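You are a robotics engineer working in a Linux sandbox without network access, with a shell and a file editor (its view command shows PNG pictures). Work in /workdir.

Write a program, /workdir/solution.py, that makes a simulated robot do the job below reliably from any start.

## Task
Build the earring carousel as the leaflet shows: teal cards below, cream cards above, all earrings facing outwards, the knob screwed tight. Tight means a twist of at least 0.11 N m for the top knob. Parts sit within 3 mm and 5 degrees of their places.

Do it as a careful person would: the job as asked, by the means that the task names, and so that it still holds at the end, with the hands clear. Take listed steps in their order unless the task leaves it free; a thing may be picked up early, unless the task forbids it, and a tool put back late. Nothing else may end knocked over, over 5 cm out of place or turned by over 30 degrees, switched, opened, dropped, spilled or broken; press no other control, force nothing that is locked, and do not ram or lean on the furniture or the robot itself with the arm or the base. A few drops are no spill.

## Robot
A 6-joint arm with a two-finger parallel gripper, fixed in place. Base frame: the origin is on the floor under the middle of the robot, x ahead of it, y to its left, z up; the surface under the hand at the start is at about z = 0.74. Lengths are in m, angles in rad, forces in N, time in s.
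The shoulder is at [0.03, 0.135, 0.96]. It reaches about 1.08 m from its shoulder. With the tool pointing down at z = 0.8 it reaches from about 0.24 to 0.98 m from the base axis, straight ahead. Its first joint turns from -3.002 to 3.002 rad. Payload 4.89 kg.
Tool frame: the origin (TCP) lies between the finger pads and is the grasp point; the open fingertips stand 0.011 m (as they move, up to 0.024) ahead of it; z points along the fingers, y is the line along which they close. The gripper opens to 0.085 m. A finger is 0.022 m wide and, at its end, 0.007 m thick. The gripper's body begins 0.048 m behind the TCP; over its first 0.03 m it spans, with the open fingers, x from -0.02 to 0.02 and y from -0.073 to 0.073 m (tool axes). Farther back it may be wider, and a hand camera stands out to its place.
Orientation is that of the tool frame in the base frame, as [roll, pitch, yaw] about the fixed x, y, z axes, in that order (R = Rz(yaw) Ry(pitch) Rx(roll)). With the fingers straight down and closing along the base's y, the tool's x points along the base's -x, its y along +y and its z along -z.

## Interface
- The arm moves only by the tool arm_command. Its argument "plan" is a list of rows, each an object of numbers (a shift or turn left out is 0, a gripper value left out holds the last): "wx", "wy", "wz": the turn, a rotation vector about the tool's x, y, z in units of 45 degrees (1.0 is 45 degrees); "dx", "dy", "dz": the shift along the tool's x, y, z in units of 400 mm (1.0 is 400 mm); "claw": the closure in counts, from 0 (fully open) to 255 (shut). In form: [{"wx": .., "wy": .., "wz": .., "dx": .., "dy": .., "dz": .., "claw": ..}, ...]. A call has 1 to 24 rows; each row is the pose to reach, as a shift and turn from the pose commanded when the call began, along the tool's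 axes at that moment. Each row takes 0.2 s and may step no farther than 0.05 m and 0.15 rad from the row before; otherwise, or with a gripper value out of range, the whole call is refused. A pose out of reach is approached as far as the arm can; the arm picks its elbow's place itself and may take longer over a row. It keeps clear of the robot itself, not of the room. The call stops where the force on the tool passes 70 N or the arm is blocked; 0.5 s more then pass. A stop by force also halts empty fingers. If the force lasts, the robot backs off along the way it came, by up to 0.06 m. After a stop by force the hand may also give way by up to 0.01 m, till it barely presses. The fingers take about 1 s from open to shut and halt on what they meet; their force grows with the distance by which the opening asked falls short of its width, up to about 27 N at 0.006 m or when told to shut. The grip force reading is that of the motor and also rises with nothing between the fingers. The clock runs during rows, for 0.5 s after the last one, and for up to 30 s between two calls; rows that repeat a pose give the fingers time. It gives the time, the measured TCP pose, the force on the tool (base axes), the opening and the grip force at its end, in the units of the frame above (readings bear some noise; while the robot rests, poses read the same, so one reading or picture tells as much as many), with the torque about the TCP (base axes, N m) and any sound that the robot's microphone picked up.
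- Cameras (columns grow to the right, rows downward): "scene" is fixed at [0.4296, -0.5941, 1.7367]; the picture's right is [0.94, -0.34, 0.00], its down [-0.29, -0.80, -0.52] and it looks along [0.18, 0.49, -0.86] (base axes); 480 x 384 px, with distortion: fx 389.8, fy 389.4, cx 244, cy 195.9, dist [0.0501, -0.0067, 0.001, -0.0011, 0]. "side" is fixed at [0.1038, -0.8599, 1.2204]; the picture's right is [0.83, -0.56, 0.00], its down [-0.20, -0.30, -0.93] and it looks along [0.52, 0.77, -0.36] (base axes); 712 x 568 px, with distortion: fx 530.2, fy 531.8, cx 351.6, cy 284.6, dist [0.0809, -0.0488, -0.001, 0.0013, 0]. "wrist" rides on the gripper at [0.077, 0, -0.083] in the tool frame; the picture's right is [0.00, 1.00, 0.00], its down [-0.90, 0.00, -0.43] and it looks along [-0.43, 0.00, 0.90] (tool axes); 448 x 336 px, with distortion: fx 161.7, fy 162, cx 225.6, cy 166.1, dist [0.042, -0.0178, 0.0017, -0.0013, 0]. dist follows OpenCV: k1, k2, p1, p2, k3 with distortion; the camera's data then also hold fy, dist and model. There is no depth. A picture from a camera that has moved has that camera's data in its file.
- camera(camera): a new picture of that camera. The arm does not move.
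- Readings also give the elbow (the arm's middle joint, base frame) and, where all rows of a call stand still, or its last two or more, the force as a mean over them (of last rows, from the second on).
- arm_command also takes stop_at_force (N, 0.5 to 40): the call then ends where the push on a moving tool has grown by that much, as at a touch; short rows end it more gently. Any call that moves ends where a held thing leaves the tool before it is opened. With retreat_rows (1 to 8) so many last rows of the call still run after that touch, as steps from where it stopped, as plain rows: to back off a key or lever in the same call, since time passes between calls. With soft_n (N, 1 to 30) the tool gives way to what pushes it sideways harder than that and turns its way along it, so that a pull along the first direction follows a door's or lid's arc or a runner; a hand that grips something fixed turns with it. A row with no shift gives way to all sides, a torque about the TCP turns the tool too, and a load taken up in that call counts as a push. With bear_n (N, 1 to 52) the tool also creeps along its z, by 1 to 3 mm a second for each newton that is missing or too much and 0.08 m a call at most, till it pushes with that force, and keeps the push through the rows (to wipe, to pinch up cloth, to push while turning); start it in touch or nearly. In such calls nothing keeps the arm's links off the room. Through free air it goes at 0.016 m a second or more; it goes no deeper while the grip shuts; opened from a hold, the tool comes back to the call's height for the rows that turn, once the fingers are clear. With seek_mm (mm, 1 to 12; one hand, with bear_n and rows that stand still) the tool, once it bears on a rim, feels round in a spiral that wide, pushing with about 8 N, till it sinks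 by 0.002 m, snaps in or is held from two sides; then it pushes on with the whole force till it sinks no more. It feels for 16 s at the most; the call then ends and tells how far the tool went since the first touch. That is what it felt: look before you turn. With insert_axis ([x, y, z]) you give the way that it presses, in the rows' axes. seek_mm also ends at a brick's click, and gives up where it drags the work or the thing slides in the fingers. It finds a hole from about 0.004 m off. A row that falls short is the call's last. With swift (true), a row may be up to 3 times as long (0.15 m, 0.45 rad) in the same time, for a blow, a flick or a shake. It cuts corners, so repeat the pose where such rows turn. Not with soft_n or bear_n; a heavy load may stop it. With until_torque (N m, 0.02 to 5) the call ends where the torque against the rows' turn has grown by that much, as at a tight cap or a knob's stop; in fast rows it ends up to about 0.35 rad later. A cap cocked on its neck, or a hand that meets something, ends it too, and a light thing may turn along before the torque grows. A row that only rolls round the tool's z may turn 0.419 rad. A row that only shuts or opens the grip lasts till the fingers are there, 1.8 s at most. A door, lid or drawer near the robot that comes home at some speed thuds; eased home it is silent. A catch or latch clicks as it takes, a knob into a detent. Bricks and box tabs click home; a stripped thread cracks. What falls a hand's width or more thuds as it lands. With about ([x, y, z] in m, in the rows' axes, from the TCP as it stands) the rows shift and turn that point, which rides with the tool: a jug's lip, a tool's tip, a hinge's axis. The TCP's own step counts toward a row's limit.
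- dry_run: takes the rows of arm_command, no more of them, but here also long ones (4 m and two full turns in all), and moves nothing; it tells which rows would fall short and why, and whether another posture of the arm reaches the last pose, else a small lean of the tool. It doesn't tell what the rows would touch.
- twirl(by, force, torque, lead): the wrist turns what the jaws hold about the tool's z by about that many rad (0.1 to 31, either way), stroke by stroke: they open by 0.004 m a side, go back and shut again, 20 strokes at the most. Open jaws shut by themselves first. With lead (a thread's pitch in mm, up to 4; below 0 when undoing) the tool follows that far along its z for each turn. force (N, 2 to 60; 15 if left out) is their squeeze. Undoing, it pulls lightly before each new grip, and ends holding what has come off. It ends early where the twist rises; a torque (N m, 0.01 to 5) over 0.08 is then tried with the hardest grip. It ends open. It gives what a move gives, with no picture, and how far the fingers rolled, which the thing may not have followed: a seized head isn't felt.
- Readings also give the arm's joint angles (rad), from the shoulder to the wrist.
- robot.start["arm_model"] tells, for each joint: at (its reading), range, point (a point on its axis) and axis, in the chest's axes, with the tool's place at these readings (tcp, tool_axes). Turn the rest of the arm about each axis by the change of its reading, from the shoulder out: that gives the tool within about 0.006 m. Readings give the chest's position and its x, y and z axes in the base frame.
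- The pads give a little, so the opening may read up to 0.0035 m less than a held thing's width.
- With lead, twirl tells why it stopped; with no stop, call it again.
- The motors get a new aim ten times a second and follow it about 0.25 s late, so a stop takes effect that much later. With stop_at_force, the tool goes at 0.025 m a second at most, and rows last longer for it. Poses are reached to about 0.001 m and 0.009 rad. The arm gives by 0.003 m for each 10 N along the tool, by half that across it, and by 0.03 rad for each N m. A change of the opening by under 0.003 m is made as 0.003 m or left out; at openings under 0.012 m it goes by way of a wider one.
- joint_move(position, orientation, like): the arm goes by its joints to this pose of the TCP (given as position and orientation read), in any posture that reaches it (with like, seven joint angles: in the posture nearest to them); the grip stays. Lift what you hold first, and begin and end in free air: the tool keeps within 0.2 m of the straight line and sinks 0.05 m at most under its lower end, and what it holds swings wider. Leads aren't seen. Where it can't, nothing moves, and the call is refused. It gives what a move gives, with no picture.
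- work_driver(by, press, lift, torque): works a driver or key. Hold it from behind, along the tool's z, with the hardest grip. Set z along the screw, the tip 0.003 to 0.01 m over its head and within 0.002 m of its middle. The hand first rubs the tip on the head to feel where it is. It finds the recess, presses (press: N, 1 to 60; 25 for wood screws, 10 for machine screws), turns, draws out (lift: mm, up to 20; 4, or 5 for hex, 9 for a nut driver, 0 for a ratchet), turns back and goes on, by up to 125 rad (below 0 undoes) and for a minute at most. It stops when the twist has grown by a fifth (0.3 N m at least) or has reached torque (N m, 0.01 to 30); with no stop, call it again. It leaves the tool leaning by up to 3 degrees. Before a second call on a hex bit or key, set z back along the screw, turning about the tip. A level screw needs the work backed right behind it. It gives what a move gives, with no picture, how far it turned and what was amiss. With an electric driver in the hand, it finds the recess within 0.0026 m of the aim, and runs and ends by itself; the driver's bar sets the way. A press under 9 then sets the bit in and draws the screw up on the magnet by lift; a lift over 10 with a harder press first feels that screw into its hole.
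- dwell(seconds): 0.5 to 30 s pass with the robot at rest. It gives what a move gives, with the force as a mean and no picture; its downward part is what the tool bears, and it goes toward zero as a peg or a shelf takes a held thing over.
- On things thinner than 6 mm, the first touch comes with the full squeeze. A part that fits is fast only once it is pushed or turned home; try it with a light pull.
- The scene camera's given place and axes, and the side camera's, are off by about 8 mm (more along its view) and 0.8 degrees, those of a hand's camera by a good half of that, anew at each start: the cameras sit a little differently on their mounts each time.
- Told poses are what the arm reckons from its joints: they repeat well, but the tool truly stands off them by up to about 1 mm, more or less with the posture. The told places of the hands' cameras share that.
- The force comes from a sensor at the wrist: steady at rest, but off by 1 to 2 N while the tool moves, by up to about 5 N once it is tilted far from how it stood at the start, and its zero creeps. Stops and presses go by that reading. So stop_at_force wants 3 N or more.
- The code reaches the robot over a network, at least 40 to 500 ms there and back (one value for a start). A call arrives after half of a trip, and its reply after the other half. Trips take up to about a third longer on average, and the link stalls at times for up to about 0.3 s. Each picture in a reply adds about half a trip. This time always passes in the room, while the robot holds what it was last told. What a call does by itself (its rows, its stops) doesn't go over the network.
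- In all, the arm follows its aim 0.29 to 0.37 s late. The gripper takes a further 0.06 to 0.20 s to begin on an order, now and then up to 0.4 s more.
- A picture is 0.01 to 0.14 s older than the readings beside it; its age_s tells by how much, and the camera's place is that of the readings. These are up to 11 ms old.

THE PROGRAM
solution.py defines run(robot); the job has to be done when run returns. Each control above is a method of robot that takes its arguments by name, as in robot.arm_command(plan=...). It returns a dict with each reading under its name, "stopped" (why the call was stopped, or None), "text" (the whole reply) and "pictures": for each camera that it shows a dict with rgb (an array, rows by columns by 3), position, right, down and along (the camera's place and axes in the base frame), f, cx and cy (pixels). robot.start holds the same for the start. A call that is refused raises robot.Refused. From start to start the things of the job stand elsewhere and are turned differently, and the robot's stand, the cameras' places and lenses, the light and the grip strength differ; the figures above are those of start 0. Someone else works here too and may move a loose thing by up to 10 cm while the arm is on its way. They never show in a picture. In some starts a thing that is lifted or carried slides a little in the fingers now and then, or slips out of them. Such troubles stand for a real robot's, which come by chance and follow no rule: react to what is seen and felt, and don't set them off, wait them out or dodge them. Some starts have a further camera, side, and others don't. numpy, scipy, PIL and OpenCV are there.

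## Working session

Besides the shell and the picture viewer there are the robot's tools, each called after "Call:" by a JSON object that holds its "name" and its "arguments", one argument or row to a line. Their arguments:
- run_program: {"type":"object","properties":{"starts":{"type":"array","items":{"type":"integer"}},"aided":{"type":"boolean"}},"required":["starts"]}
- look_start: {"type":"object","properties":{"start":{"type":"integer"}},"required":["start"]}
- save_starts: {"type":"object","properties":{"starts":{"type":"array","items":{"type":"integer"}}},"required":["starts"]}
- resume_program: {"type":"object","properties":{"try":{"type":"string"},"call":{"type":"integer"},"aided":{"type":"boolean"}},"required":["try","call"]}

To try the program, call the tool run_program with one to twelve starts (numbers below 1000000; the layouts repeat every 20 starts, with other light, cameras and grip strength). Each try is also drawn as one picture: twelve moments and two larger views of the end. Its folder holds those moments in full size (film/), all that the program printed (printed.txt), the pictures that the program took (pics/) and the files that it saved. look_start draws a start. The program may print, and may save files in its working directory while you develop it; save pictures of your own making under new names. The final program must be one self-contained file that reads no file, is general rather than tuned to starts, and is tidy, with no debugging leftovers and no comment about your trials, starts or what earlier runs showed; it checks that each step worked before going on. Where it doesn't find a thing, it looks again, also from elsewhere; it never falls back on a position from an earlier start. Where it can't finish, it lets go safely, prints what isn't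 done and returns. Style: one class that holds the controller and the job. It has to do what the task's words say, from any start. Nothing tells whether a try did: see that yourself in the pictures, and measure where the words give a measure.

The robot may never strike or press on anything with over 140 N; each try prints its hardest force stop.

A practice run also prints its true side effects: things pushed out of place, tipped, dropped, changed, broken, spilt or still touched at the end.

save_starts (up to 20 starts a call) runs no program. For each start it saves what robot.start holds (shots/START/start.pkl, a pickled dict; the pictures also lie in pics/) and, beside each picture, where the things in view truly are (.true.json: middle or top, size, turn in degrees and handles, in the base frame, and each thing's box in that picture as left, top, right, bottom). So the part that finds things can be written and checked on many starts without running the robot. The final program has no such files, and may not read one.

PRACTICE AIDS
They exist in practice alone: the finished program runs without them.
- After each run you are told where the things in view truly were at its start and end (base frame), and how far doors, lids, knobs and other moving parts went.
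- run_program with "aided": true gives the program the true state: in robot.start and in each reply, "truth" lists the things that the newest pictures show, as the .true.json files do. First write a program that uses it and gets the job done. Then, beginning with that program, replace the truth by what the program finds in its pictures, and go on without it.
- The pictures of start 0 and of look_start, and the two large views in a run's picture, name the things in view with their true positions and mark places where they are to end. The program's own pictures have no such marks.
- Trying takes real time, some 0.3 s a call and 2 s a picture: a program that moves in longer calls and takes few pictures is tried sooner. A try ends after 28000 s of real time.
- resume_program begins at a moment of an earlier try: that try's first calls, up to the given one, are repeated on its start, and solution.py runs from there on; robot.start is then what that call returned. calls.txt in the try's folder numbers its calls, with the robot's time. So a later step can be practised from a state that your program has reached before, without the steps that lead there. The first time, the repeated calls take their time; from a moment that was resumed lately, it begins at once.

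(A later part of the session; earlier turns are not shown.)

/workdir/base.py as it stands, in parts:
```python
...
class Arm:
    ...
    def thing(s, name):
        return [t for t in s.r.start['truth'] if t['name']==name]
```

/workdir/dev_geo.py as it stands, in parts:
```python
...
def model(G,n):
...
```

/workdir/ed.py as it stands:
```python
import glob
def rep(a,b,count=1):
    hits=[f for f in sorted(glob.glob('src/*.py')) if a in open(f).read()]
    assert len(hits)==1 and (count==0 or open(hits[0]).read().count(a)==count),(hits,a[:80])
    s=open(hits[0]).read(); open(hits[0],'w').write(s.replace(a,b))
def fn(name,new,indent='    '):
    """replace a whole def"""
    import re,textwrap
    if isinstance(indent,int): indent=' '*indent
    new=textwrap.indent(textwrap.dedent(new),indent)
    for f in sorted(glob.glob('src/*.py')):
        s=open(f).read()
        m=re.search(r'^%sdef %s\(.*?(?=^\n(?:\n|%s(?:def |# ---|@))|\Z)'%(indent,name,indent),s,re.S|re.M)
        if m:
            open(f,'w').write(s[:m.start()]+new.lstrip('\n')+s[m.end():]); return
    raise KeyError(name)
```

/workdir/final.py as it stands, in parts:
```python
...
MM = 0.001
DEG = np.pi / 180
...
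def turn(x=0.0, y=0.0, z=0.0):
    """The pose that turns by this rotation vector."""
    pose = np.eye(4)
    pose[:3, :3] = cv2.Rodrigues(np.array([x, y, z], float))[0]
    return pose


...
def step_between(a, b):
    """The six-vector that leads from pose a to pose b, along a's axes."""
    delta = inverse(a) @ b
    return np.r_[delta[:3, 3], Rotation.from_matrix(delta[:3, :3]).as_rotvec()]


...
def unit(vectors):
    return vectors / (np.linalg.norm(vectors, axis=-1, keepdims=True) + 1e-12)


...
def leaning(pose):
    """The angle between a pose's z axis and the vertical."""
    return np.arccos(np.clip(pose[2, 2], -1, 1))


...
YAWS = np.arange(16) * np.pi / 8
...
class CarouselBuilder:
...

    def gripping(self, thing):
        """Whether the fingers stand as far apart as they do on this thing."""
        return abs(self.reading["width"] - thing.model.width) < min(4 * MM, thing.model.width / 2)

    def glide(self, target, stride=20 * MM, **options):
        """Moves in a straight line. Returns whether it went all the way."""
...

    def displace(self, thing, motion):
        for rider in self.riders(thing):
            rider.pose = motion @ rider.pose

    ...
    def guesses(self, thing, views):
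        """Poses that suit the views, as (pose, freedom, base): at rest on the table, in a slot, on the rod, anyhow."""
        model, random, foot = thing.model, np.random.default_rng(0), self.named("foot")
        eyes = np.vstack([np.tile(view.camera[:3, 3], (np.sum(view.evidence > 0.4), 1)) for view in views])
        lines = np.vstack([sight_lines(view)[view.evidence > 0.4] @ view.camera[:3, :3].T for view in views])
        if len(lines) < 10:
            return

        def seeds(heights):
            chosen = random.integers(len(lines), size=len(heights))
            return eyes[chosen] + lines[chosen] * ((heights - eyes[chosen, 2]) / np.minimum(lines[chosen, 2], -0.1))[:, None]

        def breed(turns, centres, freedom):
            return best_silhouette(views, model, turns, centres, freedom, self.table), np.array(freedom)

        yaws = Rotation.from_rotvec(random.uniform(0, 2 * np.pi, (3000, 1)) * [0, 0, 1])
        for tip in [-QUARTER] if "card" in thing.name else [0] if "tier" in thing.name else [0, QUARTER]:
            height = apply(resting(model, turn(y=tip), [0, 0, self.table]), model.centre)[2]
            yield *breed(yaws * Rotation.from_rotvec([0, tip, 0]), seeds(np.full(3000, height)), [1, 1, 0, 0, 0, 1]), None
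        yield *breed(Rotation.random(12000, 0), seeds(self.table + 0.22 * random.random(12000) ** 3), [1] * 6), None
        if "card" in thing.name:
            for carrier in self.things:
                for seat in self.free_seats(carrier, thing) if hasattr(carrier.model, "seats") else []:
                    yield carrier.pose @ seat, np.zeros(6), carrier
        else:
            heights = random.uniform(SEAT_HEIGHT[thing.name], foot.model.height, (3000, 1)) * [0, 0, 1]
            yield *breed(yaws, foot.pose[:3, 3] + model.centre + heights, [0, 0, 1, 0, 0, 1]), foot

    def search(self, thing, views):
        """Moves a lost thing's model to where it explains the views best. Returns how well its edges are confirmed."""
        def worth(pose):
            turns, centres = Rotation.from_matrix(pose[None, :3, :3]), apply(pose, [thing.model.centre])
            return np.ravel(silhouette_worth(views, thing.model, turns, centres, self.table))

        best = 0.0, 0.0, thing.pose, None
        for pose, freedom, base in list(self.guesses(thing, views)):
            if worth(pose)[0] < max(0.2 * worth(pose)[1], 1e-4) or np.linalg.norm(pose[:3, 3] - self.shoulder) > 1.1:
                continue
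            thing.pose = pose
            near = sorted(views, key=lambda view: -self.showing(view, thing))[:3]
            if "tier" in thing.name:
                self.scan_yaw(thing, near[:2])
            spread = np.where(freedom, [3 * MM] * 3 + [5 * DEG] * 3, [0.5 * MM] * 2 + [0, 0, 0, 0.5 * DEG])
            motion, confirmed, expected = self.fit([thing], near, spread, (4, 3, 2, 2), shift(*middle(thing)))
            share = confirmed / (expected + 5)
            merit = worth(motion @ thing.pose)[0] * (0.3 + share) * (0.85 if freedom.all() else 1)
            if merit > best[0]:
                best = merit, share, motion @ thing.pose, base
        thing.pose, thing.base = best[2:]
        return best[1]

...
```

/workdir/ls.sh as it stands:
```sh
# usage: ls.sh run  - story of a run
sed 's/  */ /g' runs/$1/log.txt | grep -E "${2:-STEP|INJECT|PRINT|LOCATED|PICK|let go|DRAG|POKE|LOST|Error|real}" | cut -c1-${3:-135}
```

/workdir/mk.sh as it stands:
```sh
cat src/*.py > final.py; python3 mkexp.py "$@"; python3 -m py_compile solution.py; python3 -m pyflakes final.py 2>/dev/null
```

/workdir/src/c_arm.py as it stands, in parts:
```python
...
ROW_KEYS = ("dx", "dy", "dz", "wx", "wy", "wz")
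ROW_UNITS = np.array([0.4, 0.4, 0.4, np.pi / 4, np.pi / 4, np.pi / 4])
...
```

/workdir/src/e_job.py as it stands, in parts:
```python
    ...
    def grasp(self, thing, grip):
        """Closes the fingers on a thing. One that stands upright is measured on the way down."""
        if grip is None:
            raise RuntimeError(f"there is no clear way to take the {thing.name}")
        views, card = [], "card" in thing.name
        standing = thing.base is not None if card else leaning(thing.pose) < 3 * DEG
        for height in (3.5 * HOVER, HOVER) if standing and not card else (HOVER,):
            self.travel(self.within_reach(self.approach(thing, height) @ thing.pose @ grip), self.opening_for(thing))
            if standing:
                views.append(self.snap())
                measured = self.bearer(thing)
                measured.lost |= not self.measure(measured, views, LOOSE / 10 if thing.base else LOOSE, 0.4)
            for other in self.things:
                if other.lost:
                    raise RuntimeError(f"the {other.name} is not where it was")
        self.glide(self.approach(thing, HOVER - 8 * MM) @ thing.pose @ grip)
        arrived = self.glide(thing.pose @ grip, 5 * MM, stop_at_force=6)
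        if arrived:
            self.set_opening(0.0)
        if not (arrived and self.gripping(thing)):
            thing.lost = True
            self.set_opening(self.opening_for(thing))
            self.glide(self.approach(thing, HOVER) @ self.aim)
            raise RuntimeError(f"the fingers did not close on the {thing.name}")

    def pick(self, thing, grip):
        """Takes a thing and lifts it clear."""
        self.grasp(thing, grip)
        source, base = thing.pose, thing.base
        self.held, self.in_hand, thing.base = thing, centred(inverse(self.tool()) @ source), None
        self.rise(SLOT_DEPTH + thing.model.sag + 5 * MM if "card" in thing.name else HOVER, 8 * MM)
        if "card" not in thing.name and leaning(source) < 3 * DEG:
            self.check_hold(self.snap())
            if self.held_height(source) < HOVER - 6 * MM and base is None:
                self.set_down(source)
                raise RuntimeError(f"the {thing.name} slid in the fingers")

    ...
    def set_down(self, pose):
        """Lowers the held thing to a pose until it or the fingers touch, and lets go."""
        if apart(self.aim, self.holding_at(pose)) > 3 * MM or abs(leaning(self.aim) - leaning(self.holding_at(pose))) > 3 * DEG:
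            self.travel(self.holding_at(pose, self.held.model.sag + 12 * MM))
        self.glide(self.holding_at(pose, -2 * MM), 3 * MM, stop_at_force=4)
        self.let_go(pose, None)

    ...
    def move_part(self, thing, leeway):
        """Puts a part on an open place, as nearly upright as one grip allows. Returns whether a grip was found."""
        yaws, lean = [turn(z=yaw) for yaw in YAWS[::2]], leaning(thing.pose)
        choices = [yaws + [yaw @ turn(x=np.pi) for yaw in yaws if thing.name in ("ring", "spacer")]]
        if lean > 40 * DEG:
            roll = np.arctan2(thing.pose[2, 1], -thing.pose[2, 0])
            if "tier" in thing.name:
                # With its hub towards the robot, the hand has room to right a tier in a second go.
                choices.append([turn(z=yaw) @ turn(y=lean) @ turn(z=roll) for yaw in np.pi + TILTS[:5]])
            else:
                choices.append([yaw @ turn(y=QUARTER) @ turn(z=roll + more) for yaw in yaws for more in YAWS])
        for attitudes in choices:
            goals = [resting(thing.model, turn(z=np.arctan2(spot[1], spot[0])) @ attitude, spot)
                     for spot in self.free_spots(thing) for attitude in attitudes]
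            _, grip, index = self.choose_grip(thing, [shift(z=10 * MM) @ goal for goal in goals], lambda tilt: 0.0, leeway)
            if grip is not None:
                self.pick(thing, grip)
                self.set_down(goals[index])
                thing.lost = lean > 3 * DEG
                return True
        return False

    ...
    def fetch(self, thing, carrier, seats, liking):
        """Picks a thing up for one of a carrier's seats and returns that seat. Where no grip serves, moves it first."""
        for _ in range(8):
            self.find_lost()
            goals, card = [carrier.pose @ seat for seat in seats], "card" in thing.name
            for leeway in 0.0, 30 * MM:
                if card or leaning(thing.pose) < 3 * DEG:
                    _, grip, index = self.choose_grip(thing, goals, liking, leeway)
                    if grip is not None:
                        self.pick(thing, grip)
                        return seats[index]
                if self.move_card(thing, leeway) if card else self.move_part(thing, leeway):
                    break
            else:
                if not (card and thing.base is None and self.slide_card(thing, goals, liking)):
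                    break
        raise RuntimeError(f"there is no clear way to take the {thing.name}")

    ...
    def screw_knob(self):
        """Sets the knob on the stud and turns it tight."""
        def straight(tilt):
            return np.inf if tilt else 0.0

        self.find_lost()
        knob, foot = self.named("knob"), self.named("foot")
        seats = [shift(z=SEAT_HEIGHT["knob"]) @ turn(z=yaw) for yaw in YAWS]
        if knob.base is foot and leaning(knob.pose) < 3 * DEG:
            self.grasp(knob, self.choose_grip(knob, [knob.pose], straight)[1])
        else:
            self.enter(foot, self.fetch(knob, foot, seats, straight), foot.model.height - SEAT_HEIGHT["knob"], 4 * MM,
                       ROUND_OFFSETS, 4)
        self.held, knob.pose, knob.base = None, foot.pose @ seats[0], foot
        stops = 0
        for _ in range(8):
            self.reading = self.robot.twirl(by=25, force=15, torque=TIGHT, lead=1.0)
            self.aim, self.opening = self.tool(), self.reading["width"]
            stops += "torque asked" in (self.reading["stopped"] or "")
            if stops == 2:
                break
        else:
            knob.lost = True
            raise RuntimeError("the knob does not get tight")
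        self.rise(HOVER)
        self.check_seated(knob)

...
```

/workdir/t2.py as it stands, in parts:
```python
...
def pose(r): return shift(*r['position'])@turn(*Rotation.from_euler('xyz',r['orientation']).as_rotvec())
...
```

```bash
cd /workdir && python3 - <<'E'
exec(open('ed.py').read())
fn('plan_for','''
def plan_for(self, poses):
    """The rows that lead to these poses from the one last commanded. A turn may go on past the half."""
    steps = [step_between(self.aim, pose) for pose in poses]
    for before, step in zip(steps, steps[1:]):
        if np.linalg.norm(step[3:] - before[3:]) > np.pi:
            step[3:] -= 2 * np.pi * unit(step[3:])
    return [dict(zip(ROW_KEYS, (step / ROW_UNITS).tolist())) for step in steps]
''')
E
grep -n "def plan_for" -A9 src/c_arm.py; sh ls.sh 033_start5 "STEP|INJECT|PRINT|LOCATED|PICK|let go|DRAG|POKE|LOST|Error|real|search knob" 190 | tail -42; cat src/b_vision.py
```

```text
107:    def plan_for(self, poses):
108-        """The rows that lead to these poses from the one last commanded. A turn may go on past the half."""
109-        steps = [step_between(self.aim, pose) for pose in poses]
110-        for before, step in zip(steps, steps[1:]):
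111-            if np.linalg.norm(step[3:] - before[3:]) > np.pi:
112-                step[3:] -= 2 * np.pi * unit(step[3:])
113-        return [dict(zip(ROW_KEYS, (step / ROW_UNITS).tolist())) for step in steps]
114-
115-    def drive(self, poses, openings=None, retrace=True, **options):
116-        """Runs the tool through these poses, one a row. Returns whether it went all the way without a touch."""
[339 1226s] search knob [134] 0.43 at [ 610.1 -118.7 150.2] lean 139 x_up -0.65 top 84 base None err [ 0.1 2.3 -0.1] yaw 0.0 tilt 12 cpu 1.6
[341 1232s] search knob [134, 135] 0.52 at [ 610.6 -121.3 151.1] lean 123 x_up 0.50 top 70 base None err [ 0.6 -0.3 0.9] yaw 0.0 tilt 12 cpu 2.6
[343 1238s] search knob [134, 135, 136] 0.32 at [ 610.5 -119.8 149.2] lean 58 x_up -0.12 top -127 base None err [ 0.5 1.2 -1.1] yaw 0.0 tilt 12 cpu 3.4
[345 1246s] search knob [134, 135, 136, 137] 0.29 at [ 608. -120.6 147.8] lean 26 x_up -0.37 top -107 base None err [-2. 0.4 -2.5] yaw 0.0 tilt 12 cpu 3.8
[363 1282s] search knob [134, 135, 136, 137, 138, 139, 140, 141, 142, 143, 144, 145, 146] 0.29 at [ 609.8 -118.6 148.4] lean 39 x_up -0.34 top -118 base None err [-0.2 2.4 -1.9] yaw 0.0 tilt
[365 1302s] search knob [134, 135, 136, 137, 138, 139, 140, 141, 142, 143, 144, 145, 146, 147] 0.32 at [ 611.6 -119.2 150.9] lean 41 x_up -0.63 top -127 base None err [1.6 1.8 0.6] yaw 0.0 t
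[367 1318s] search knob [134, 135, 136, 137, 138, 139, 140, 141, 142, 143, 144, 145, 146, 147, 148] 0.27 at [ 611.7 -119.1 149.6] lean 39 x_up -0.32 top -139 base None err [ 1.7 1.9 -0.7] ya
[369 1335s] search knob [134, 135, 136, 137, 138, 139, 140, 141, 142, 143, 144, 145, 146, 147, 148, 149] 0.28 at [ 612.2 -118.7 150.4] lean 33 x_up -0.51 top -136 base None err [2.2 2.3 0.1]
[386 1383s] search knob [134, 135, 136, 137, 138, 139, 140, 141, 142, 143, 144, 145, 146, 147, 148, 149, 150, 151, 152, 153, 154, 155, 156, 157] 0.34 at [ 612.5 -119. 150.9] lean 28 x_up -0.
[389 1413s] search knob [134, 135, 136, 137, 138, 139, 140, 141, 142, 143, 144, 145, 146, 147, 148, 149, 150, 151, 152, 153, 154, 155, 156, 157, 158] 0.42 at [ 610.3 -121.5 150.6] lean 124 x
[391 1433s] search knob [134, 135, 136, 137, 138, 139, 140, 141, 142, 143, 144, 145, 146, 147, 148, 149, 150, 151, 152, 153, 154, 155, 156, 157, 158, 159] 0.26 at [ 611.1 -119.9 150.1] lean 
[393 1458s] search knob [134, 135, 136, 137, 138, 139, 140, 141, 142, 143, 144, 145, 146, 147, 148, 149, 150, 151, 152, 153, 154, 155, 156, 157, 158, 159, 160] 0.39 at [ 610.1 -120.6 150.7] 
[393 1458s] PRINT Setback at the knob: the knob is nowhere to be seen.
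[397 1484s] search knob [161] 0.17 at [ 757.4 -548.9 12.4] lean 90 x_up -1.00 top 69 base None err [ 147.4 -427.9 -137.9] yaw 0.0 tilt 12 cpu 1.2
[399 1489s] search knob [161, 162] 0.53 at [ 609.6 -122.1 148.8] lean 67 x_up -0.19 top 149 base None err [-0.4 -1.1 -1.5] yaw 0.0 tilt 12 cpu 2.2
[401 1495s] search knob [161, 162, 163] 0.47 at [ 609.3 -122.1 148.5] lean 66 x_up -0.44 top 138 base None err [-0.7 -1.1 -1.8] yaw 0.0 tilt 12 cpu 3.0
[403 1502s] search knob [161, 162, 163, 164] 0.46 at [ 607.2 -120.5 150.3] lean 166 x_up -0.10 top -157 base None err [-2.8 0.5 0. ] yaw 0.0 tilt 12 cpu 3.4
[405 1509s] search knob [161, 162, 163, 164, 165] 0.33 at [ 608.2 -122.1 147.3] lean 166 x_up 0.24 top -159 base None err [-1.8 -1.1 -3. ] yaw 0.0 tilt 12 cpu 4.3
[407 1517s] search knob [161, 162, 163, 164, 165, 166] 0.33 at [ 608.6 -122.2 147.1] lean 165 x_up -0.24 top 174 base None err [-1.4 -1.2 -3.2] yaw 0.0 tilt 12 cpu 4.2
[409 1527s] search knob [161, 162, 163, 164, 165, 166, 167] 0.45 at [ 608.2 -123.3 148.8] lean 114 x_up 0.72 top -6 base None err [-1.8 -2.3 -1.4] yaw 0.0 tilt 12 cpu 4.7
[411 1536s] search knob [161, 162, 163, 164, 165, 166, 167, 168] 0.26 at [ 606.8 -123.1 151.6] lean 122 x_up -0.74 top 5 base None err [-3.2 -2.1 1.4] yaw 0.0 tilt 12 cpu 5.2
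[428 1579s] search knob [161, 162, 163, 164, 165, 166, 167, 168, 169, 170, 171, 172, 173, 174, 175, 176] 0.28 at [ 608.6 -122.5 146.8] lean 170 x_up -0.14 top 175 base None err [-1.4 -1.5 -3
[431 1602s] search knob [161, 162, 163, 164, 165, 166, 167, 168, 169, 170, 171, 172, 173, 174, 175, 176, 177] 0.33 at [ 608.3 -122.7 147.8] lean 131 x_up 0.33 top 41 base None err [-1.7 -1.7
[433 1616s] search knob [161, 162, 163, 164, 165, 166, 167, 168, 169, 170, 171, 172, 173, 174, 175, 176, 177, 178] 0.3 at [ 606.6 -123.5 152. ] lean 118 x_up 0.50 top 9 base None err [-3.4 -
[435 1634s] search knob [161, 162, 163, 164, 165, 166, 167, 168, 169, 170, 171, 172, 173, 174, 175, 176, 177, 178, 179] 0.39 at [ 608.7 -120.9 148.7] lean 168 x_up -0.18 top -171 base None e
[435 1634s] PRINT Setback at the knob: the knob is nowhere to be seen.
[439 1652s] search knob [180] 0.25 at [ 609.1 -122.1 152. ] lean 90 x_up 0.99 top -20 base None err [-0.9 -1.1 1.8] yaw 0.0 tilt 12 cpu 1.2
[441 1657s] search knob [180, 181] 0.45 at [ 610.2 -122. 150.3] lean 120 x_up 0.11 top 65 base None err [ 0.2 -1. 0.1] yaw 0.0 tilt 12 cpu 2.2
[443 1662s] search knob [180, 181, 182] 0.4 at [ 610.2 -121.6 150.7] lean 121 x_up -0.83 top 64 base None err [ 0.2 -0.6 0.4] yaw 0.0 tilt 12 cpu 3.0
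[445 1671s] search knob [180, 181, 182, 183] 0.41 at [ 610.2 -121.5 150.6] lean 120 x_up 0.40 top 63 base None err [ 0.2 -0.5 0.3] yaw 0.0 tilt 12 cpu 2.7
[447 1679s] search knob [180, 181, 182, 183, 184] 0.4 at [ 610.1 -121.7 150.4] lean 117 x_up -0.86 top 61 base None err [ 0.1 -0.7 0.2] yaw 0.0 tilt 12 cpu 4.2
[449 1687s] search knob [180, 181, 182, 183, 184, 185] 0.43 at [ 610.1 -121.6 150.8] lean 119 x_up -0.85 top 63 base None err [ 0.1 -0.6 0.6] yaw 0.0 tilt 12 cpu 5.0
[451 1696s] search knob [180, 181, 182, 183, 184, 185, 186] 0.4 at [ 610.2 -121.6 150.7] lean 121 x_up -0.83 top 63 base None err [ 0.2 -0.6 0.4] yaw 0.0 tilt 12 cpu 6.1
[453 1707s] search knob [180, 181, 182, 183, 184, 185, 186, 187] 0.42 at [ 610. -121.7 150.4] lean 118 x_up -0.76 top 62 base None err [ 0. -0.7 0.1] yaw 0.0 tilt 12 cpu 6.3
[455 1717s] search knob [180, 181, 182, 183, 184, 185, 186, 187, 188] 0.39 at [ 610.3 -121.8 150.3] lean 119 x_up -0.77 top 62 base None err [ 0.3 -0.8 0. ] yaw 0.0 tilt 12 cpu 7.0
[457 1729s] search knob [180, 181, 182, 183, 184, 185, 186, 187, 188, 189] 0.39 at [ 610.2 -121.5 150.7] lean 121 x_up -0.83 top 64 base None err [ 0.2 -0.5 0.4] yaw 0.0 tilt 12 cpu 5.8
[459 1738s] search knob [180, 181, 182, 183, 184, 185, 186, 187, 188, 189, 190] 0.48 at [ 610.3 -122. 150.6] lean 121 x_up -0.82 top 64 base None err [ 0.3 -1. 0.3] yaw 0.0 tilt 12 cpu 7.8
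[461 1749s] search knob [180, 181, 182, 183, 184, 185, 186, 187, 188, 189, 190, 191] 0.48 at [ 610.3 -122.1 150.6] lean 122 x_up -0.73 top 64 base None err [ 0.3 -1.1 0.3] yaw 0.0 tilt 12 cp
[461 1749s] LOCATED knob at [ 610.3 -122.1 150.6] lean 58 x_up -0.73 top -116 base None err [ 0.3 -1.1 0.3] yaw 0.0 tilt 12
[461 1749s] PRINT Setback at the knob: there is no clear way to take the knob.
[461 1749s] PRINT Not done: the knob, cream card 1, cream card 2, cream card 3, cream card 4
[461 1749s] real 2747 cpu 961 pics 192


# ------------------------------------------------------------------------------------------------ pictures

TABLE_COLOUR = np.array([128.0, 144.0, 162.0])
PRINTED = 0.2
CREAM = unit(np.array([1.0, 0.94, 0.8]))
# For each material a measure of colour that rises where the material ends, and the least rise per pixel at an edge.
CONTRAST = {
    "walnut": (lambda c: c @ [-0.5, 0.0, 1.0], 8),
    "oak": (lambda c: c @ [-0.7, 0.0, 1.0], 8),
    "brass": (lambda c: c @ [-0.3, 0.0, 1.0], 6),
    "brass top": (lambda c: c @ [-1.0, 0.0, 0.5], 6),
    "black": (lambda c: c @ [0.2, 0.4, 0.4], 8),
    "hollow": (lambda c: c @ [0.8, 0.4, 0.0], 5),
    "table": (lambda c: c @ [1.0, 0.0, -1.0], 5),
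    "teal": (lambda c: c @ [1.0, -0.5, -0.4], 5),
    "cream": (lambda c: np.linalg.norm(np.cross(c, CREAM), axis=-1) - 0.3 * c @ CREAM, 4),
}
# Each material's log(red / green), log(green / blue) and log brightness, and how much these vary.
TONES = {
    "black": ((0.04, 0.01, 4.15), (0.05, 0.05, 0.35)),
    "walnut": ((0.27, 0.18, 4.1), (0.07, 0.12, 0.35)),
    "oak": ((0.19, 0.27, 4.65), (0.06, 0.1, 0.3)),
    "brass": ((0.15, 0.55, 4.7), (0.14, 0.25, 0.5)),
    "teal": ((-0.42, 0.06, 4.4), (0.2, 0.1, 0.4)),
    "cream": ((0.09, 0.1, 4.8), (0.06, 0.08, 0.4)),
}


def resemblance(colours, material):
    """How much each of these colours looks like a material, from 0 to 1."""
    red, green, blue = np.moveaxis(np.log(np.maximum(colours, 0) + 10), -1, 0)
    mean, spread = TONES[material]
    tones = np.stack([red - green, green - blue, (red + green + blue) / 3], axis=-1)
    return 1 / (1 + (np.sum(((tones - mean) / spread) ** 2, axis=-1) / 7) ** 2)


def likeness(colours, material):
    """How much a patch of colours looks like a material, from 0 to 1."""
    return resemblance(np.median(colours, axis=0), material) if len(colours) else 0.0


def pinhole(picture):
    """The picture without its lens distortion."""
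    lens = np.array([[picture["f"], 0, picture["cx"]], [0, picture.get("fy", picture["f"]), picture["cy"]], [0, 0, 1]])
    rgb = np.asarray(picture["rgb"], np.float32)
    maps = cv2.initUndistortRectifyMap(lens, np.array(picture.get("dist", np.zeros(5)), float), None, lens,
                                       rgb.shape[1::-1], cv2.CV_32FC1)
    valid = (maps[0] >= 0) & (maps[0] <= rgb.shape[1] - 1) & (maps[1] >= 0) & (maps[1] <= rgb.shape[0] - 1)
    return SimpleNamespace(rgb=cv2.remap(rgb, *maps, cv2.INTER_LANCZOS4, borderMode=cv2.BORDER_REPLICATE),
                           focal=lens.diagonal()[:2], centre=lens[:2, 2], valid=valid)


def project(view, points):
    """Pixels of points that are given in the camera's frame."""
    return points[..., :2] / np.maximum(points[..., 2:], 5 * MM) * view.focal + view.centre


def pick_pixels(mask, pixels):
    """The mask's values at these pixels; false outside the picture."""
    cells = np.round(pixels).astype(int)
    within = (cells >= 0).all(axis=-1) & (cells < mask.shape[::-1]).all(axis=-1)
    cells[~within] = 0
    return within & mask[cells[..., 1], cells[..., 0]]


def colours_at(view, pixels):
    """Colours at a two-dimensional array of pixels."""
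    pixels = pixels.astype(np.float32)
    return cv2.remap(view.rgb, pixels[..., 0], pixels[..., 1], cv2.INTER_CUBIC, borderMode=cv2.BORDER_REPLICATE)


def cover(view, model, pose):
    """The pixels that a model covers, its pose given in the camera's frame."""
    mask = np.zeros(view.valid.shape, np.uint8)
    for part in model.solids:
        points = apply(pose, part.corners)
        if points[:, 2].max() > 20 * MM:
            cv2.fillConvexPoly(mask, cv2.convexHull(np.round(project(view, points)).astype(np.int32)), 1)
    return mask > 0


def sight_lines(view):
    """For each pixel the point that it shows at a depth of 1, in the camera's frame."""
    pixels = np.stack(np.indices(view.valid.shape)[::-1], axis=-1)
    return np.dstack([(pixels - view.centre) / view.focal, np.ones(view.valid.shape)])


def depth_image(view, model, pose):
    """The depth at which each pixel shows a model, whose pose is given in the camera's frame."""
    depth, lines, eye = np.full(view.valid.shape, np.inf), sight_lines(view), inverse(pose)[:3, 3]
    for part in model.solids:
        mask = cover(view, SimpleNamespace(solids=[part]), pose)
        slope = lines[mask] @ pose[:3, :3] @ part.planes[:, :3].T
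        reach = -(part.planes[:, :3] @ eye + part.planes[:, 3]) / np.minimum(slope, -1e-9)
        depth[mask] = np.minimum(depth[mask], np.where(slope < -0.02, reach, 0).max(axis=1))
    return depth


def silhouette_worth(views, model, turns, centres, floor):
    """For many poses of a model at once: the sum of the views' evidence over its silhouettes, and their area."""
    hull = ConvexHull(np.vstack([part.corners for part in model.solids]))
    a, b, c = hull.points[hull.simplices].transpose(1, 0, 2)
    facets, rotations = np.cross(b - a, c - a) / 4, turns.as_matrix()
    samples = np.random.default_rng(0).permutation(model.skin)[:150] - model.centre
    points = centres[:, None] + samples @ rotations.transpose(0, 2, 1)
    worth, area = np.zeros((2, len(centres)))
    for view in views:
        local = apply(inverse(view.camera), points)
        columns, rows = np.clip(np.round(project(view, local)), 0, np.subtract(view.valid.shape[::-1], 1)).astype(int).T
        evidence = view.evidence[rows, columns].T * (local[..., 2] < view.depth[rows, columns].T + 3 * MM)
        size = np.abs(np.einsum("ni,nij->nj", unit(centres - view.camera[:3, 3]), rotations) @ facets.T).sum(axis=1)
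        worth += size * np.where(points[..., 2] < floor - 2 * MM, -1, evidence).mean(axis=1)
        area += size * (evidence != 0).mean(axis=1)
    return worth, area


def best_silhouette(views, model, turns, centres, freedom, floor):
    """Breeds the best pose from seeds, varying them along and about the base axes that freedom names."""
    random = np.random.default_rng(0)
    for scale in np.geomspace(1, 0.05, 10):
        best = np.tile(np.argsort(-silhouette_worth(views, model, turns, centres, floor)[0])[:50], 20)
        steps = random.normal(size=(len(best), 6)) * np.repeat([8 * MM, 25 * DEG], 3) * scale * freedom
        steps[:50] = 0
        turns, centres = Rotation.from_rotvec(steps[:, 3:]) * turns[best], centres[best] + steps[:, :3]
    return shift(*centres[0]) @ turn(*turns[0].as_rotvec()) @ shift(*-model.centre)


def pattern(face):
    """How far the upper middle of a card's face differs from smooth shading. Fronts exceed PRINTED, backs don't."""
    core = face[3:-3, 11:-2]
    seen = np.isfinite(core[..., 0])
    if seen.sum() < 100:
        return 0.0
    ramps = np.column_stack([np.ones(seen.sum()), *np.nonzero(seen)])
    shading = ramps @ np.linalg.lstsq(ramps, core[seen], rcond=None)[0]
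    return np.quantile(np.linalg.norm(core[seen] - shading, axis=1), 0.75)


def correlation(a, b):
    """How alike two card faces are where both were seen, from -1 to 1."""
    both = np.isfinite(a + b)[..., 0]
    if both.sum() < 150:
        return 0.0
    a, b = (face[both] - face[both].mean(axis=0) for face in (a, b))
    return np.sum(a * b) / (np.linalg.norm(a) * np.linalg.norm(b))


def hidden(part, eye, points, margin, behind=False):
    """Which lines of sight pass through a solid before their point, or with behind anywhere. All in its frame."""
    rays = points - eye
    hit = np.linalg.norm(np.cross(unit(rays), part.centre - eye), axis=1) < part.radius + margin
    if hit.any():
        slope = rays[hit] @ part.planes[:, :3].T
        slope[np.abs(slope) < 1e-9] = 1e-9
        reach = (margin - part.planes[:, :3] @ eye - part.planes[:, 3]) / slope
        enter, leave = np.where(slope < 0, reach, 0).max(axis=1), np.where(slope > 0, reach, np.inf).min(axis=1)
        hit[hit] = (enter < leave) & (behind | (enter < 1))
    return hit


def cut_near(corners, pose):
    """The corners of what is left of a prism in front of the camera."""
    depth = apply(pose, corners)[:, 2] - 20 * MM
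    low, high = np.split(np.arange(len(corners)), 2)
    start, end = np.r_[low, high, low], np.r_[np.roll(low, 1), np.roll(high, 1), high]
    start, end = (ends[depth[start] * depth[end] < 0] for ends in (start, end))
    share = depth[start] / (depth[start] - depth[end])
    return np.vstack([corners[depth >= 0], corners[start] + share[:, None] * (corners[end] - corners[start])])


def outline(view, corners, pose):
    """Points along the outline of a convex body as the camera sees it, and their outward normals in the picture."""
    pixels = project(view, apply(pose, corners))
    start = cv2.convexHull(pixels.astype(np.float32), returnPoints=False)[:, 0]
    end = np.roll(start, -1)
    sides = pixels[end] - pixels[start]
    lengths = np.linalg.norm(sides, axis=1)
    counts = np.where(lengths > 1.0, np.clip(np.round(lengths / 2.5), 1, 40), 0).astype(int)
    side = np.repeat(np.arange(len(start)), counts)
    share = (np.arange(len(side)) - np.repeat(np.cumsum(counts) - counts, counts) + 0.5) / counts[side]
    points = corners[start[side]] + share[:, None] * (corners[end[side]] - corners[start[side]])
    return points, unit(sides[side] @ np.array([[0.0, -1.0], [1.0, 0.0]]))


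def unhidden(points, eye, pose, others, margin, material=None):
    """Which points of a model no other model hides, nor backs with the same material. Points and eye in its frame."""
    keep = np.ones(len(points), bool)
    for other, place in others:
        into = inverse(place) @ pose
        there, seen_from = apply(into, points), apply(into, eye)
        lifted = there + 1.5 * margin * unit(seen_from - there)
        for part in other.solids:
            keep &= ~hidden(part, seen_from, lifted, margin, behind=material is not None and part.material == material)
    return keep


def visible_edges(view, model, pose, others, hollows=True):
    """The edges of a model that should show in a view, as (points, normals, material).

    others lists (model, pose) of what may hide them. Poses are in the camera's frame.
    """
    eye = inverse(pose)[:3, 3]
    pieces = [(part.corners, part.material, part) for part in model.solids if part.material]
    pieces += [(rim, kind, None) for rim, kind in model.rims
               if unit(eye - rim[0])[2] > 0.25 and (hollows or kind != "hollow")]
    edges = []
    for corners, material, owner in pieces:
        corners = cut_near(corners, pose)
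        if len(corners) < 4:
            continue
        points, normals = outline(view, corners, pose)
        pixels = project(view, apply(pose, points))
        keep = pick_pixels(view.valid, pixels + 5 * normals) & pick_pixels(view.valid, pixels - 5 * normals)
        if material == "brass" and any(piece[1] == "brass top" for piece in pieces):
            keep &= points[:, 2] < corners[-1, 2] - MM
        if not keep.any():
            continue
        margin = 1.3 * np.linalg.norm(points.mean(axis=0) - eye) / view.focal[0]
        for part in model.solids:
            if part is not owner and (owner is not None or part.corners[:, 2].max() > corners[0, 2] + MM):
                keep &= ~hidden(part, eye, points, margin, behind=owner is not None)
        keep[keep] = unhidden(points[keep], eye, pose, others, margin, material)
        if keep.any():
            edges.append((points[keep], normals[keep], material))
    return edges


def visible_surface(view, model, pose, others):
    """The pixels of points on a model's first solid that show in a view, away from the solid's outline."""
    base = model.solids[0]
    points = base.centre + 0.8 * (base.skin[::1 + len(base.skin) // 200] - base.centre)
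    points = points[(apply(pose, points)[:, 2] > 15 * MM) & pick_pixels(view.valid, project(view, apply(pose, points)))]
    points = points[unhidden(points, inverse(pose)[:3, 3], pose, others, 2 * MM)]
    return project(view, apply(pose, points))


def find_edges(view, pixels, normals, material, reach):
    """How far along its normal each edge point truly lies, in pixels, and whether an edge was found there."""
    measure, least = CONTRAST[material]
    offsets = np.arange(-reach - 1.0, reach + 1.01, 0.25)
    line = pixels[:, None] + offsets[None, :, None] * normals[:, None]
    aside = 0.6 * normals[:, None, ::-1] * [1, -1]
    profile = measure((colours_at(view, line + aside) + colours_at(view, line - aside)) / 2)
    rise = 4 * ndimage.gaussian_filter1d(profile, 2.0, axis=1, order=1)[:, 3:-3]
    peak = np.clip(rise.argmax(axis=1), 1, rise.shape[1] - 2)
    before, top, after = (rise[np.arange(len(peak)), peak + k] for k in (-1, 0, 1))
    fraction = np.clip(0.5 * (before - after) / np.minimum(before - 2 * top + after, -1e-6), -1, 1)
    return offsets[peak + 3] + 0.25 * fraction, (top >= np.maximum(before, after)) & (top > least)


def align(sights, spread, reaches):
    """Fits parameters so that models' edges meet those in the pictures.

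    A sight is (view, model, place, others): place(parameters) is the model's pose in the camera's frame.
    spread is how far each parameter may plausibly be from zero. Glare and blur make all edges of a material seem
    to lie a little farther in or out, so that is fitted along. Returns the parameters, the number of edge points
    that were confirmed and the number that should have been.
    """
    count = len(spread)
    values, firmness = np.zeros(count), np.r_[spread, np.full(len(CONTRAST), 0.5)] ** -2
    for reach in reaches:
        rows, misses, expected = [np.zeros((0, len(firmness)))], [np.zeros(0)], 0
        for view, model, place, others in sights:
            pose = place(values)
            varied = [place(values + 1e-5 * change) for change in np.eye(count)]
            for points, normals, material in visible_edges(view, model, pose, others, hollows=reach <= 3):
                pixels = project(view, apply(pose, points))
                miss, found = find_edges(view, pixels, normals, material, reach)
                slopes = [((project(view, apply(p, points)) - pixels) * normals).sum(axis=1) / 1e-5 for p in varied]
                rows.append(np.transpose(slopes + [np.full(len(miss), m == material) for m in CONTRAST])[found])
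                misses.append(miss[found])
                expected += len(miss)
        rows, misses = np.vstack(rows), np.concatenate(misses)
        change = np.zeros(len(firmness))
        for scale in np.geomspace(reach, max(0.35, reach / 6), 5):
            weights = 1 / (1 + ((misses - rows @ change) / scale) ** 2) / 0.5 ** 2
            change = np.linalg.solve(rows.T * weights @ rows + np.diag(firmness),
                                     rows.T * weights @ misses - np.r_[values, np.zeros(len(CONTRAST))] * firmness)
        values = values + change[:count]
    return values, np.sum(np.abs(misses) < 0.9), expected


def even_regions(rgb, usable):
    """A picture's smoothed log colours, its regions of even colour as labels, and the size and tone of each region."""
    smooth = cv2.GaussianBlur(np.log(np.maximum(rgb, 0) + 12), (0, 0), 1.3)
    slope = np.sqrt(sum(cv2.Sobel(smooth, cv2.CV_32F, *d, scale=1 / 8) ** 2 for d in ((1, 0), (0, 1))).sum(axis=2))
    regions = ndimage.label(ndimage.binary_opening((slope < 0.035) & usable, iterations=2))[0]
    sizes = np.bincount(regions.ravel())
    return smooth, regions, sizes, {k: np.median(smooth[regions == k], axis=0) for k in np.flatnonzero(sizes > 60) if k}


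def white_balance(view):
    """Gains that give the table its usual colour. It is the bluest of the large even regions."""
    sizes, tones = even_regions(view.rgb, view.valid)[2:]
    main = max(tones, key=lambda k: tones[k] @ [-1, 0, 1] + 0.2 * np.log(sizes[k]))
    return (TABLE_COLOUR / (np.exp(tones[main]) - 12)).astype(np.float32)


def bare_table(rgb, usable):
    """The pixels that show the bare table."""
    def alike(change, darkest):
        bright = change.mean(axis=-1)
        return ((change @ [1, 0, -1] < 0.11) & (np.abs(change @ [1, -2, 1]) < 0.16) & (change @ [1, 0, -1] > -0.3)
                & (bright > darkest) & (bright < 0.3))

    smooth, regions, _, tones = even_regions(rgb, usable)
    usual = np.log(TABLE_COLOUR + 12)
    core = np.isin(regions, [k for k in tones if alike(tones[k] - usual, -0.55)])
    weight = cv2.GaussianBlur(core.astype(np.float32), (0, 0), 5)[..., None]
    nearby = (cv2.GaussianBlur(smooth * core[..., None], (0, 0), 5) + 1e-3 * usual) / (weight + 1e-3)
    sharp = cv2.GaussianBlur(np.log(np.maximum(rgb, 0) + 12), (0, 0), 0.8)
    table = ndimage.binary_opening(usable & alike(sharp - nearby, -0.42))
    return ndimage.binary_propagation(core & table, mask=table)


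# ------------------------------------------------------------------------------------------------ maps of the table

CELL = 4 * MM
MAP_CORNER = np.array([-0.3, -1.3])
MAP_SIZE = (425, 650)
MAP_POINTS = MAP_CORNER + CELL * np.stack(np.indices(MAP_SIZE), axis=-1)


def cells_of(points):
    """The map's cells under these points, as an index."""
    cells = np.clip(np.round((points[..., :2] - MAP_CORNER) / CELL), 0, np.subtract(MAP_SIZE, 1)).astype(int)
    return cells[..., 0], cells[..., 1]


def onto_map(view, camera, mask, height):
    """A mask of a picture, cast onto the level plane at a height."""
    lens = np.array([[view.focal[0], 0, view.centre[0]], [0, view.focal[1], view.centre[1]], [0, 0, 1]])
    plane = np.array([[0, CELL, MAP_CORNER[0]], [CELL, 0, MAP_CORNER[1]], [0, 0, height], [0, 0, 1]])
    return cv2.warpPerspective(mask.astype(np.float32), lens @ inverse(camera)[:3] @ plane, MAP_SIZE[::-1],
                               flags=cv2.INTER_LINEAR | cv2.WARP_INVERSE_MAP) > 0.5


def depth_within(mask):
    """How far inside a map's mask each cell lies; below zero outside."""
    return CELL * (ndimage.distance_transform_edt(mask) - ndimage.distance_transform_edt(~mask))


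def cheapest_path(cost, start, end):
    """A smooth path between two points over a map of costs."""
    cost, points = cost[::2, ::2], MAP_POINTS[::2, ::2].reshape(-1, 2)
    nodes = np.arange(cost.size).reshape(cost.shape)
    steps = [step for step in product(range(-2, 3), repeat=2) if np.gcd(*step) == 1]
    heads = np.concatenate([nodes[2:-2, 2:-2].ravel() for _ in steps])
    tails = np.concatenate([np.roll(nodes, step, (0, 1))[2:-2, 2:-2].ravel() for step in steps])
    weights = (cost.flat[heads] + cost.flat[tails]) * np.linalg.norm(points[heads] - points[tails], axis=1)
    first, last = (np.linalg.norm(points - point, axis=1).argmin() for point in (start, end))
    before = sparse.csgraph.dijkstra(sparse.csr_matrix((weights, (heads, tails)), (cost.size,) * 2), indices=first,
                                     return_predecessors=True)[1]
    trail = [last]
    while trail[0] != first:
        trail.insert(0, before[trail[0]])
    path = np.vstack([start, points[trail[1:-1]], end])
    for _ in range(3):
        path[1:-1] = (path[:-2] + 2 * path[1:-1] + path[2:]) / 4
    return path


def lengths_along(points):
    return np.r_[0, np.cumsum(np.linalg.norm(np.diff(points, axis=0), axis=1) + 1e-9)]


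def resample(points, marks, at):
    """Rows of points that lie at rising marks, interpolated at other marks."""
    return np.column_stack([np.interp(at, marks, column) for column in np.transpose(points)])


def footprint_peaks(taken, model, yaws, count):
    """The places and yaws at which a model's underside best matches the taken cells, with free cells around."""
    base = model.solids[0].corners
    half = int(np.linalg.norm(base, axis=1).max() / CELL) + 6
    scores = []
    for yaw in yaws:
        inner = np.zeros((2 * half + 1,) * 2, np.uint8)
        rim = (apply(turn(z=yaw), base)[:, 1::-1] / CELL + half) * 16
        cv2.fillConvexPoly(inner, cv2.convexHull(rim.astype(np.int32)), 1, shift=4)
        gap = ndimage.distance_transform_edt(1 - inner)
        core, around = ndimage.binary_erosion(inner), (gap > 1.5) & (gap < 4.5)
        scores.append(cv2.filter2D(taken.astype(np.float32), -1, core / core.sum() - around / around.sum()))
    best = np.max(scores, axis=0)
    peaks = []
    while len(peaks) < count and best.max() > 0.3:
        cell = np.unravel_index(best.argmax(), MAP_SIZE)
        peaks.append((MAP_POINTS[cell], yaws[np.argmax([score[cell] for score in scores])]))
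        best[np.linalg.norm(MAP_POINTS - MAP_POINTS[cell], axis=-1) < max(half * CELL * 0.6, 30 * MM)] = 0
    return peaks
```

```bash
cd /workdir && python3 - <<'E'
exec(open('ed.py').read())
fn('gripping','''
def gripping(self, thing):
    """Whether the fingers stand about as far apart as they do on this thing."""
    return abs(self.reading["width"] - thing.model.width) < max(thing.model.width / 3, MM)
''')
rep('''    def displace(self, thing, motion):''','''    def stands(self, thing):
        """Whether a thing stands properly: a card in a slot, any other part upright on the rod or on the table."""
        on_table = "card" not in thing.name and leaning(thing.pose) < 3 * DEG and thing.pose[2, 3] < self.table + 3 * MM
        return on_table or thing.base is not None

    def displace(self, thing, motion):''')
rep('''        views, card = [], "card" in thing.name
        standing = thing.base is not None if card else leaning(thing.pose) < 3 * DEG
''','''        views, card, standing = [], "card" in thing.name, self.stands(thing)
''')
rep('''        source, base = thing.pose, thing.base
''','''        source, base, stood = thing.pose, thing.base, self.stands(thing)
''')
rep('''        if "card" not in thing.name and leaning(source) < 3 * DEG:''','''        if stood and "card" not in thing.name:''')
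rep('''            if grip is not None:
                self.pick(thing, grip)
                self.set_down(goals[index])
                thing.lost = lean > 3 * DEG
''','''            if grip is not None:
                self.pick(thing, grip)
                self.set_down(goals[index])
                thing.lost = not stood
''')
rep('''        yaws, lean = [turn(z=yaw) for yaw in YAWS[::2]], leaning(thing.pose)
''','''        yaws, lean, stood = [turn(z=yaw) for yaw in YAWS[::2]], leaning(thing.pose), self.stands(thing)
''')
rep('''                if card or leaning(thing.pose) < 3 * DEG:''','''                if card or self.stands(thing):''')
rep('''        if knob.base is foot and leaning(knob.pose) < 3 * DEG:''','''        if knob.base is foot:''')
rep('''        yield *breed(Rotation.random(12000, 0), seeds(self.table + 0.22 * random.random(12000) ** 3), [1] * 6), None
''','''        if thing.name == "knob":
            # Its outline is much the same from all sides, so only its place is sought.
            yield *breed(yaws, seeds(self.table + 0.22 * random.random(3000)), [1, 1, 1, 0, 0, 0]), None
        else:
            yield *breed(Rotation.random(12000, 0), seeds(self.table + 0.22 * random.random(12000) ** 3), [1] * 6), None
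''')
rep('''(0.85 if freedom.all() else 1)''','''(0.85 if freedom[:3].all() else 1)''')
E
sh mk.sh "dict(steps=1,limit=130)" 033_start1:48:9 033_start5:48:10 033_start3:54:10
```

```text
033_start1:48:9 view 48 call 160 skip 9
033_start5:48:10 view 48 call 150 skip 10
033_start3:54:10 view 54 call 180 skip 10
```

Call:
{"name": "resume_program", "arguments": {
  "try": "033_start1",
  "call": 160,
  "aided": true
}}

```text
start 1: the program ran to its end; ended at 438 s after 18 calls; force stops 0; side effects: none; picture: runs/038_start1/film.png
truly, at the start (base frame, m): carousel foot middle [0.522, -0.202, 0.842], turned 178.0 degrees; bearing ring middle [0.617, 0.223, 0.745], turned 160.0 degrees; spacer tube middle [0.598, 0.156, 0.767], turned -3.0 degrees; large tier middle [0.545, 0.011, 0.76], turned 19.0 degrees; earring card middle [0.684, 0.153, 0.782], turned -89.0 degrees; earring card middle [0.688, -0.051, 0.782], turned -89.0 degrees; earring card middle [0.743, -0.382, 0.782], turned -90.0 degrees; earring card middle [0.743, -0.45, 0.782], turned -90.0 degrees; small tier middle [0.613, -0.374, 0.775], turned -78.0 degrees; earring card middle [0.685, 0.085, 0.782], turned -89.0 degrees; earring card middle [0.69, -0.119, 0.782], turned -89.0 degrees; earring card middle [0.743, -0.314, 0.782], turned -90.0 degrees; earring card middle [0.743, -0.586, 0.782], turned -90.0 degrees; top knob middle [0.594, -0.634, 0.749], turned 8.0 degrees; earring card middle [0.687, 0.017, 0.782], turned -89.0 degrees; card rack middle [0.689, 0.017, 0.751], turned -89.0 degrees
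truly, at the end (base frame, m): carousel foot middle [0.522, -0.202, 0.842], turned 178.0 degrees; bearing ring middle [0.522, -0.201, 0.761], turned 85.0 degrees; spacer tube middle [0.522, -0.201, 0.834], turned -29.0 degrees; large tier middle [0.521, -0.202, 0.786], turned 19.0 degrees; earring card middle [0.684, 0.153, 0.782], turned -89.0 degrees; earring card middle [0.688, -0.051, 0.782], turned -89.0 degrees; earring card middle [0.743, -0.382, 0.782], turned -90.0 degrees; earring card middle [0.743, -0.45, 0.782], turned -90.0 degrees; small tier middle [0.613, -0.236, 0.773], turned 47.0 degrees; earring card middle [0.685, 0.085, 0.782], turned -89.0 degrees; earring card middle [0.69, -0.119, 0.782], turned -89.0 degrees; earring card middle [0.743, -0.314, 0.782], turned -90.0 degrees; earring card middle [0.743, -0.586, 0.782], turned -90.0 degrees; top knob middle [0.594, -0.634, 0.749], turned 8.0 degrees
Setback at the small tier: there is no clear way to take the small tier.
Setback at the small tier: there is no clear way to take the small tier.
Setback at the small tier: there is no clear way to take the small tier.
Setback at the small tier: there is no clear way to take the small tier.
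Setback at the small tier: there is no clear way to take the small tier.
Setback at the small tier: there is no clear way to take the small tier.
Setback at the small tier: there is no clear way to take the small tier.
Setback at the small tier: there is no clear way to take the small tier.
Not done: the small tier, the knob, cream card 1, cream card 2, cream card 3, cream card 4, the check of the cream cards
```

Call:
{"name": "resume_program", "arguments": {
  "try": "033_start5",
  "call": 150,
  "aided": true
}}

```text
start 5: the program ran to its end; ended at 632 s after 47 calls; force stops 0; side effects: none; picture: runs/039_start5/film.png
truly, at the start (base frame, m): carousel foot middle [0.632, -0.101, 0.842], turned 21.0 degrees; bearing ring middle [1.007, 0.184, 0.745], turned -172.0 degrees; spacer tube middle [0.677, 0.358, 0.767], turned -74.0 degrees; large tier middle [0.575, 0.157, 0.76], turned -152.0 degrees; earring card middle [0.819, 0.391, 0.782], turned -79.0 degrees; earring card middle [0.857, 0.191, 0.782], turned -79.0 degrees; earring card middle [0.847, -0.141, 0.782], turned -95.0 degrees; earring card middle [0.841, -0.209, 0.782], turned -95.0 degrees; small tier middle [0.635, -0.289, 0.775], turned -122.0 degrees; earring card middle [0.831, 0.325, 0.782], turned -79.0 degrees; earring card middle [0.87, 0.124, 0.782], turned -79.0 degrees; earring card middle [0.853, -0.074, 0.782], turned -95.0 degrees; earring card middle [0.83, -0.345, 0.782], turned -95.0 degrees; top knob middle [0.751, -0.44, 0.749], turned 165.0 degrees; earring card middle [0.844, 0.258, 0.782], turned -79.0 degrees; card rack middle [0.846, 0.258, 0.751], turned -79.0 degrees
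truly, at the end (base frame, m): carousel foot middle [0.632, -0.101, 0.842], turned 21.0 degrees; bearing ring middle [0.632, -0.101, 0.761], turned 179.0 degrees; spacer tube middle [0.632, -0.101, 0.834], turned -75.0 degrees; large tier middle [0.632, -0.101, 0.786], turned -160.0 degrees; earring card middle [0.819, 0.391, 0.782], turned -79.0 degrees; earring card middle [0.857, 0.191, 0.782], turned -79.0 degrees; earring card middle [0.847, -0.141, 0.782], turned -95.0 degrees; earring card middle [0.841, -0.209, 0.782], turned -95.0 degrees; small tier middle [0.632, -0.101, 0.896], turned -159.0 degrees; earring card middle [0.831, 0.325, 0.782], turned -79.0 degrees; earring card middle [0.87, 0.124, 0.782], turned -79.0 degrees; earring card middle [0.853, -0.074, 0.782], turned -95.0 degrees; earring card middle [0.83, -0.345, 0.782], turned -95.0 degrees; top knob middle [0.632, -0.101, 0.941], turned 171.0 degrees; earring card middle [0.836, -0.277, 0.782], turned -95.0 degrees; card rack middle [0.843, -0.209, 0.751], turned -95.0 degrees
The carousel is built.
```

Call:
{"name": "resume_program", "arguments": {
  "try": "033_start3",
  "call": 180,
  "aided": true
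}}

```text
start 3: the program ran to its end; ended at 752 s after 73 calls; force stops 0; side effects: none; picture: runs/040_start3/film.png
truly, at the start (base frame, m): carousel foot middle [0.628, -0.001, 0.842], turned -95.0 degrees; bearing ring middle [0.637, 0.35, 0.745], turned 12.0 degrees; spacer tube middle [0.492, 0.218, 0.767], turned 173.0 degrees; large tier middle [0.62, 0.18, 0.76], turned -84.0 degrees; earring card middle [0.758, 0.251, 0.782], turned -85.0 degrees; earring card middle [0.777, 0.048, 0.782], turned -85.0 degrees; earring card middle [0.693, -0.202, 0.782], turned -80.0 degrees; earring card middle [0.704, -0.269, 0.782], turned -80.0 degrees; small tier middle [0.485, -0.2, 0.775], turned 87.0 degrees; earring card middle [0.765, 0.184, 0.782], turned -85.0 degrees; earring card middle [0.783, -0.019, 0.782], turned -85.0 degrees; earring card middle [0.681, -0.135, 0.782], turned -80.0 degrees; earring card middle [0.727, -0.403, 0.782], turned -80.0 degrees; top knob middle [0.539, -0.379, 0.749], turned -95.0 degrees; card rack middle [0.706, -0.269, 0.751], turned -80.0 degrees; earring card middle [0.716, -0.336, 0.782], turned -80.0 degrees
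truly, at the end (base frame, m): carousel foot middle [0.628, -0.001, 0.842], turned -95.0 degrees; bearing ring middle [0.627, 0.0, 0.761], turned -159.0 degrees; spacer tube middle [0.628, -0.001, 0.834], turned 173.0 degrees; large tier middle [0.627, -0.001, 0.786], turned -45.0 degrees; earring card middle [0.758, 0.251, 0.782], turned -85.0 degrees; earring card middle [0.777, 0.048, 0.782], turned -85.0 degrees; earring card middle [0.693, -0.202, 0.782], turned -80.0 degrees; earring card middle [0.704, -0.269, 0.782], turned -80.0 degrees; small tier middle [0.628, -0.001, 0.896], turned 135.0 degrees; earring card middle [0.765, 0.184, 0.782], turned -85.0 degrees; earring card middle [0.783, -0.019, 0.782], turned -85.0 degrees; earring card middle [0.681, -0.135, 0.782], turned -80.0 degrees; earring card middle [0.727, -0.403, 0.782], turned -80.0 degrees; top knob middle [0.628, -0.001, 0.941], turned -64.0 degrees; earring card middle [0.771, 0.116, 0.782], turned -85.0 degrees; card rack middle [0.773, 0.116, 0.751], turned -85.0 degrees
The carousel is built.
```

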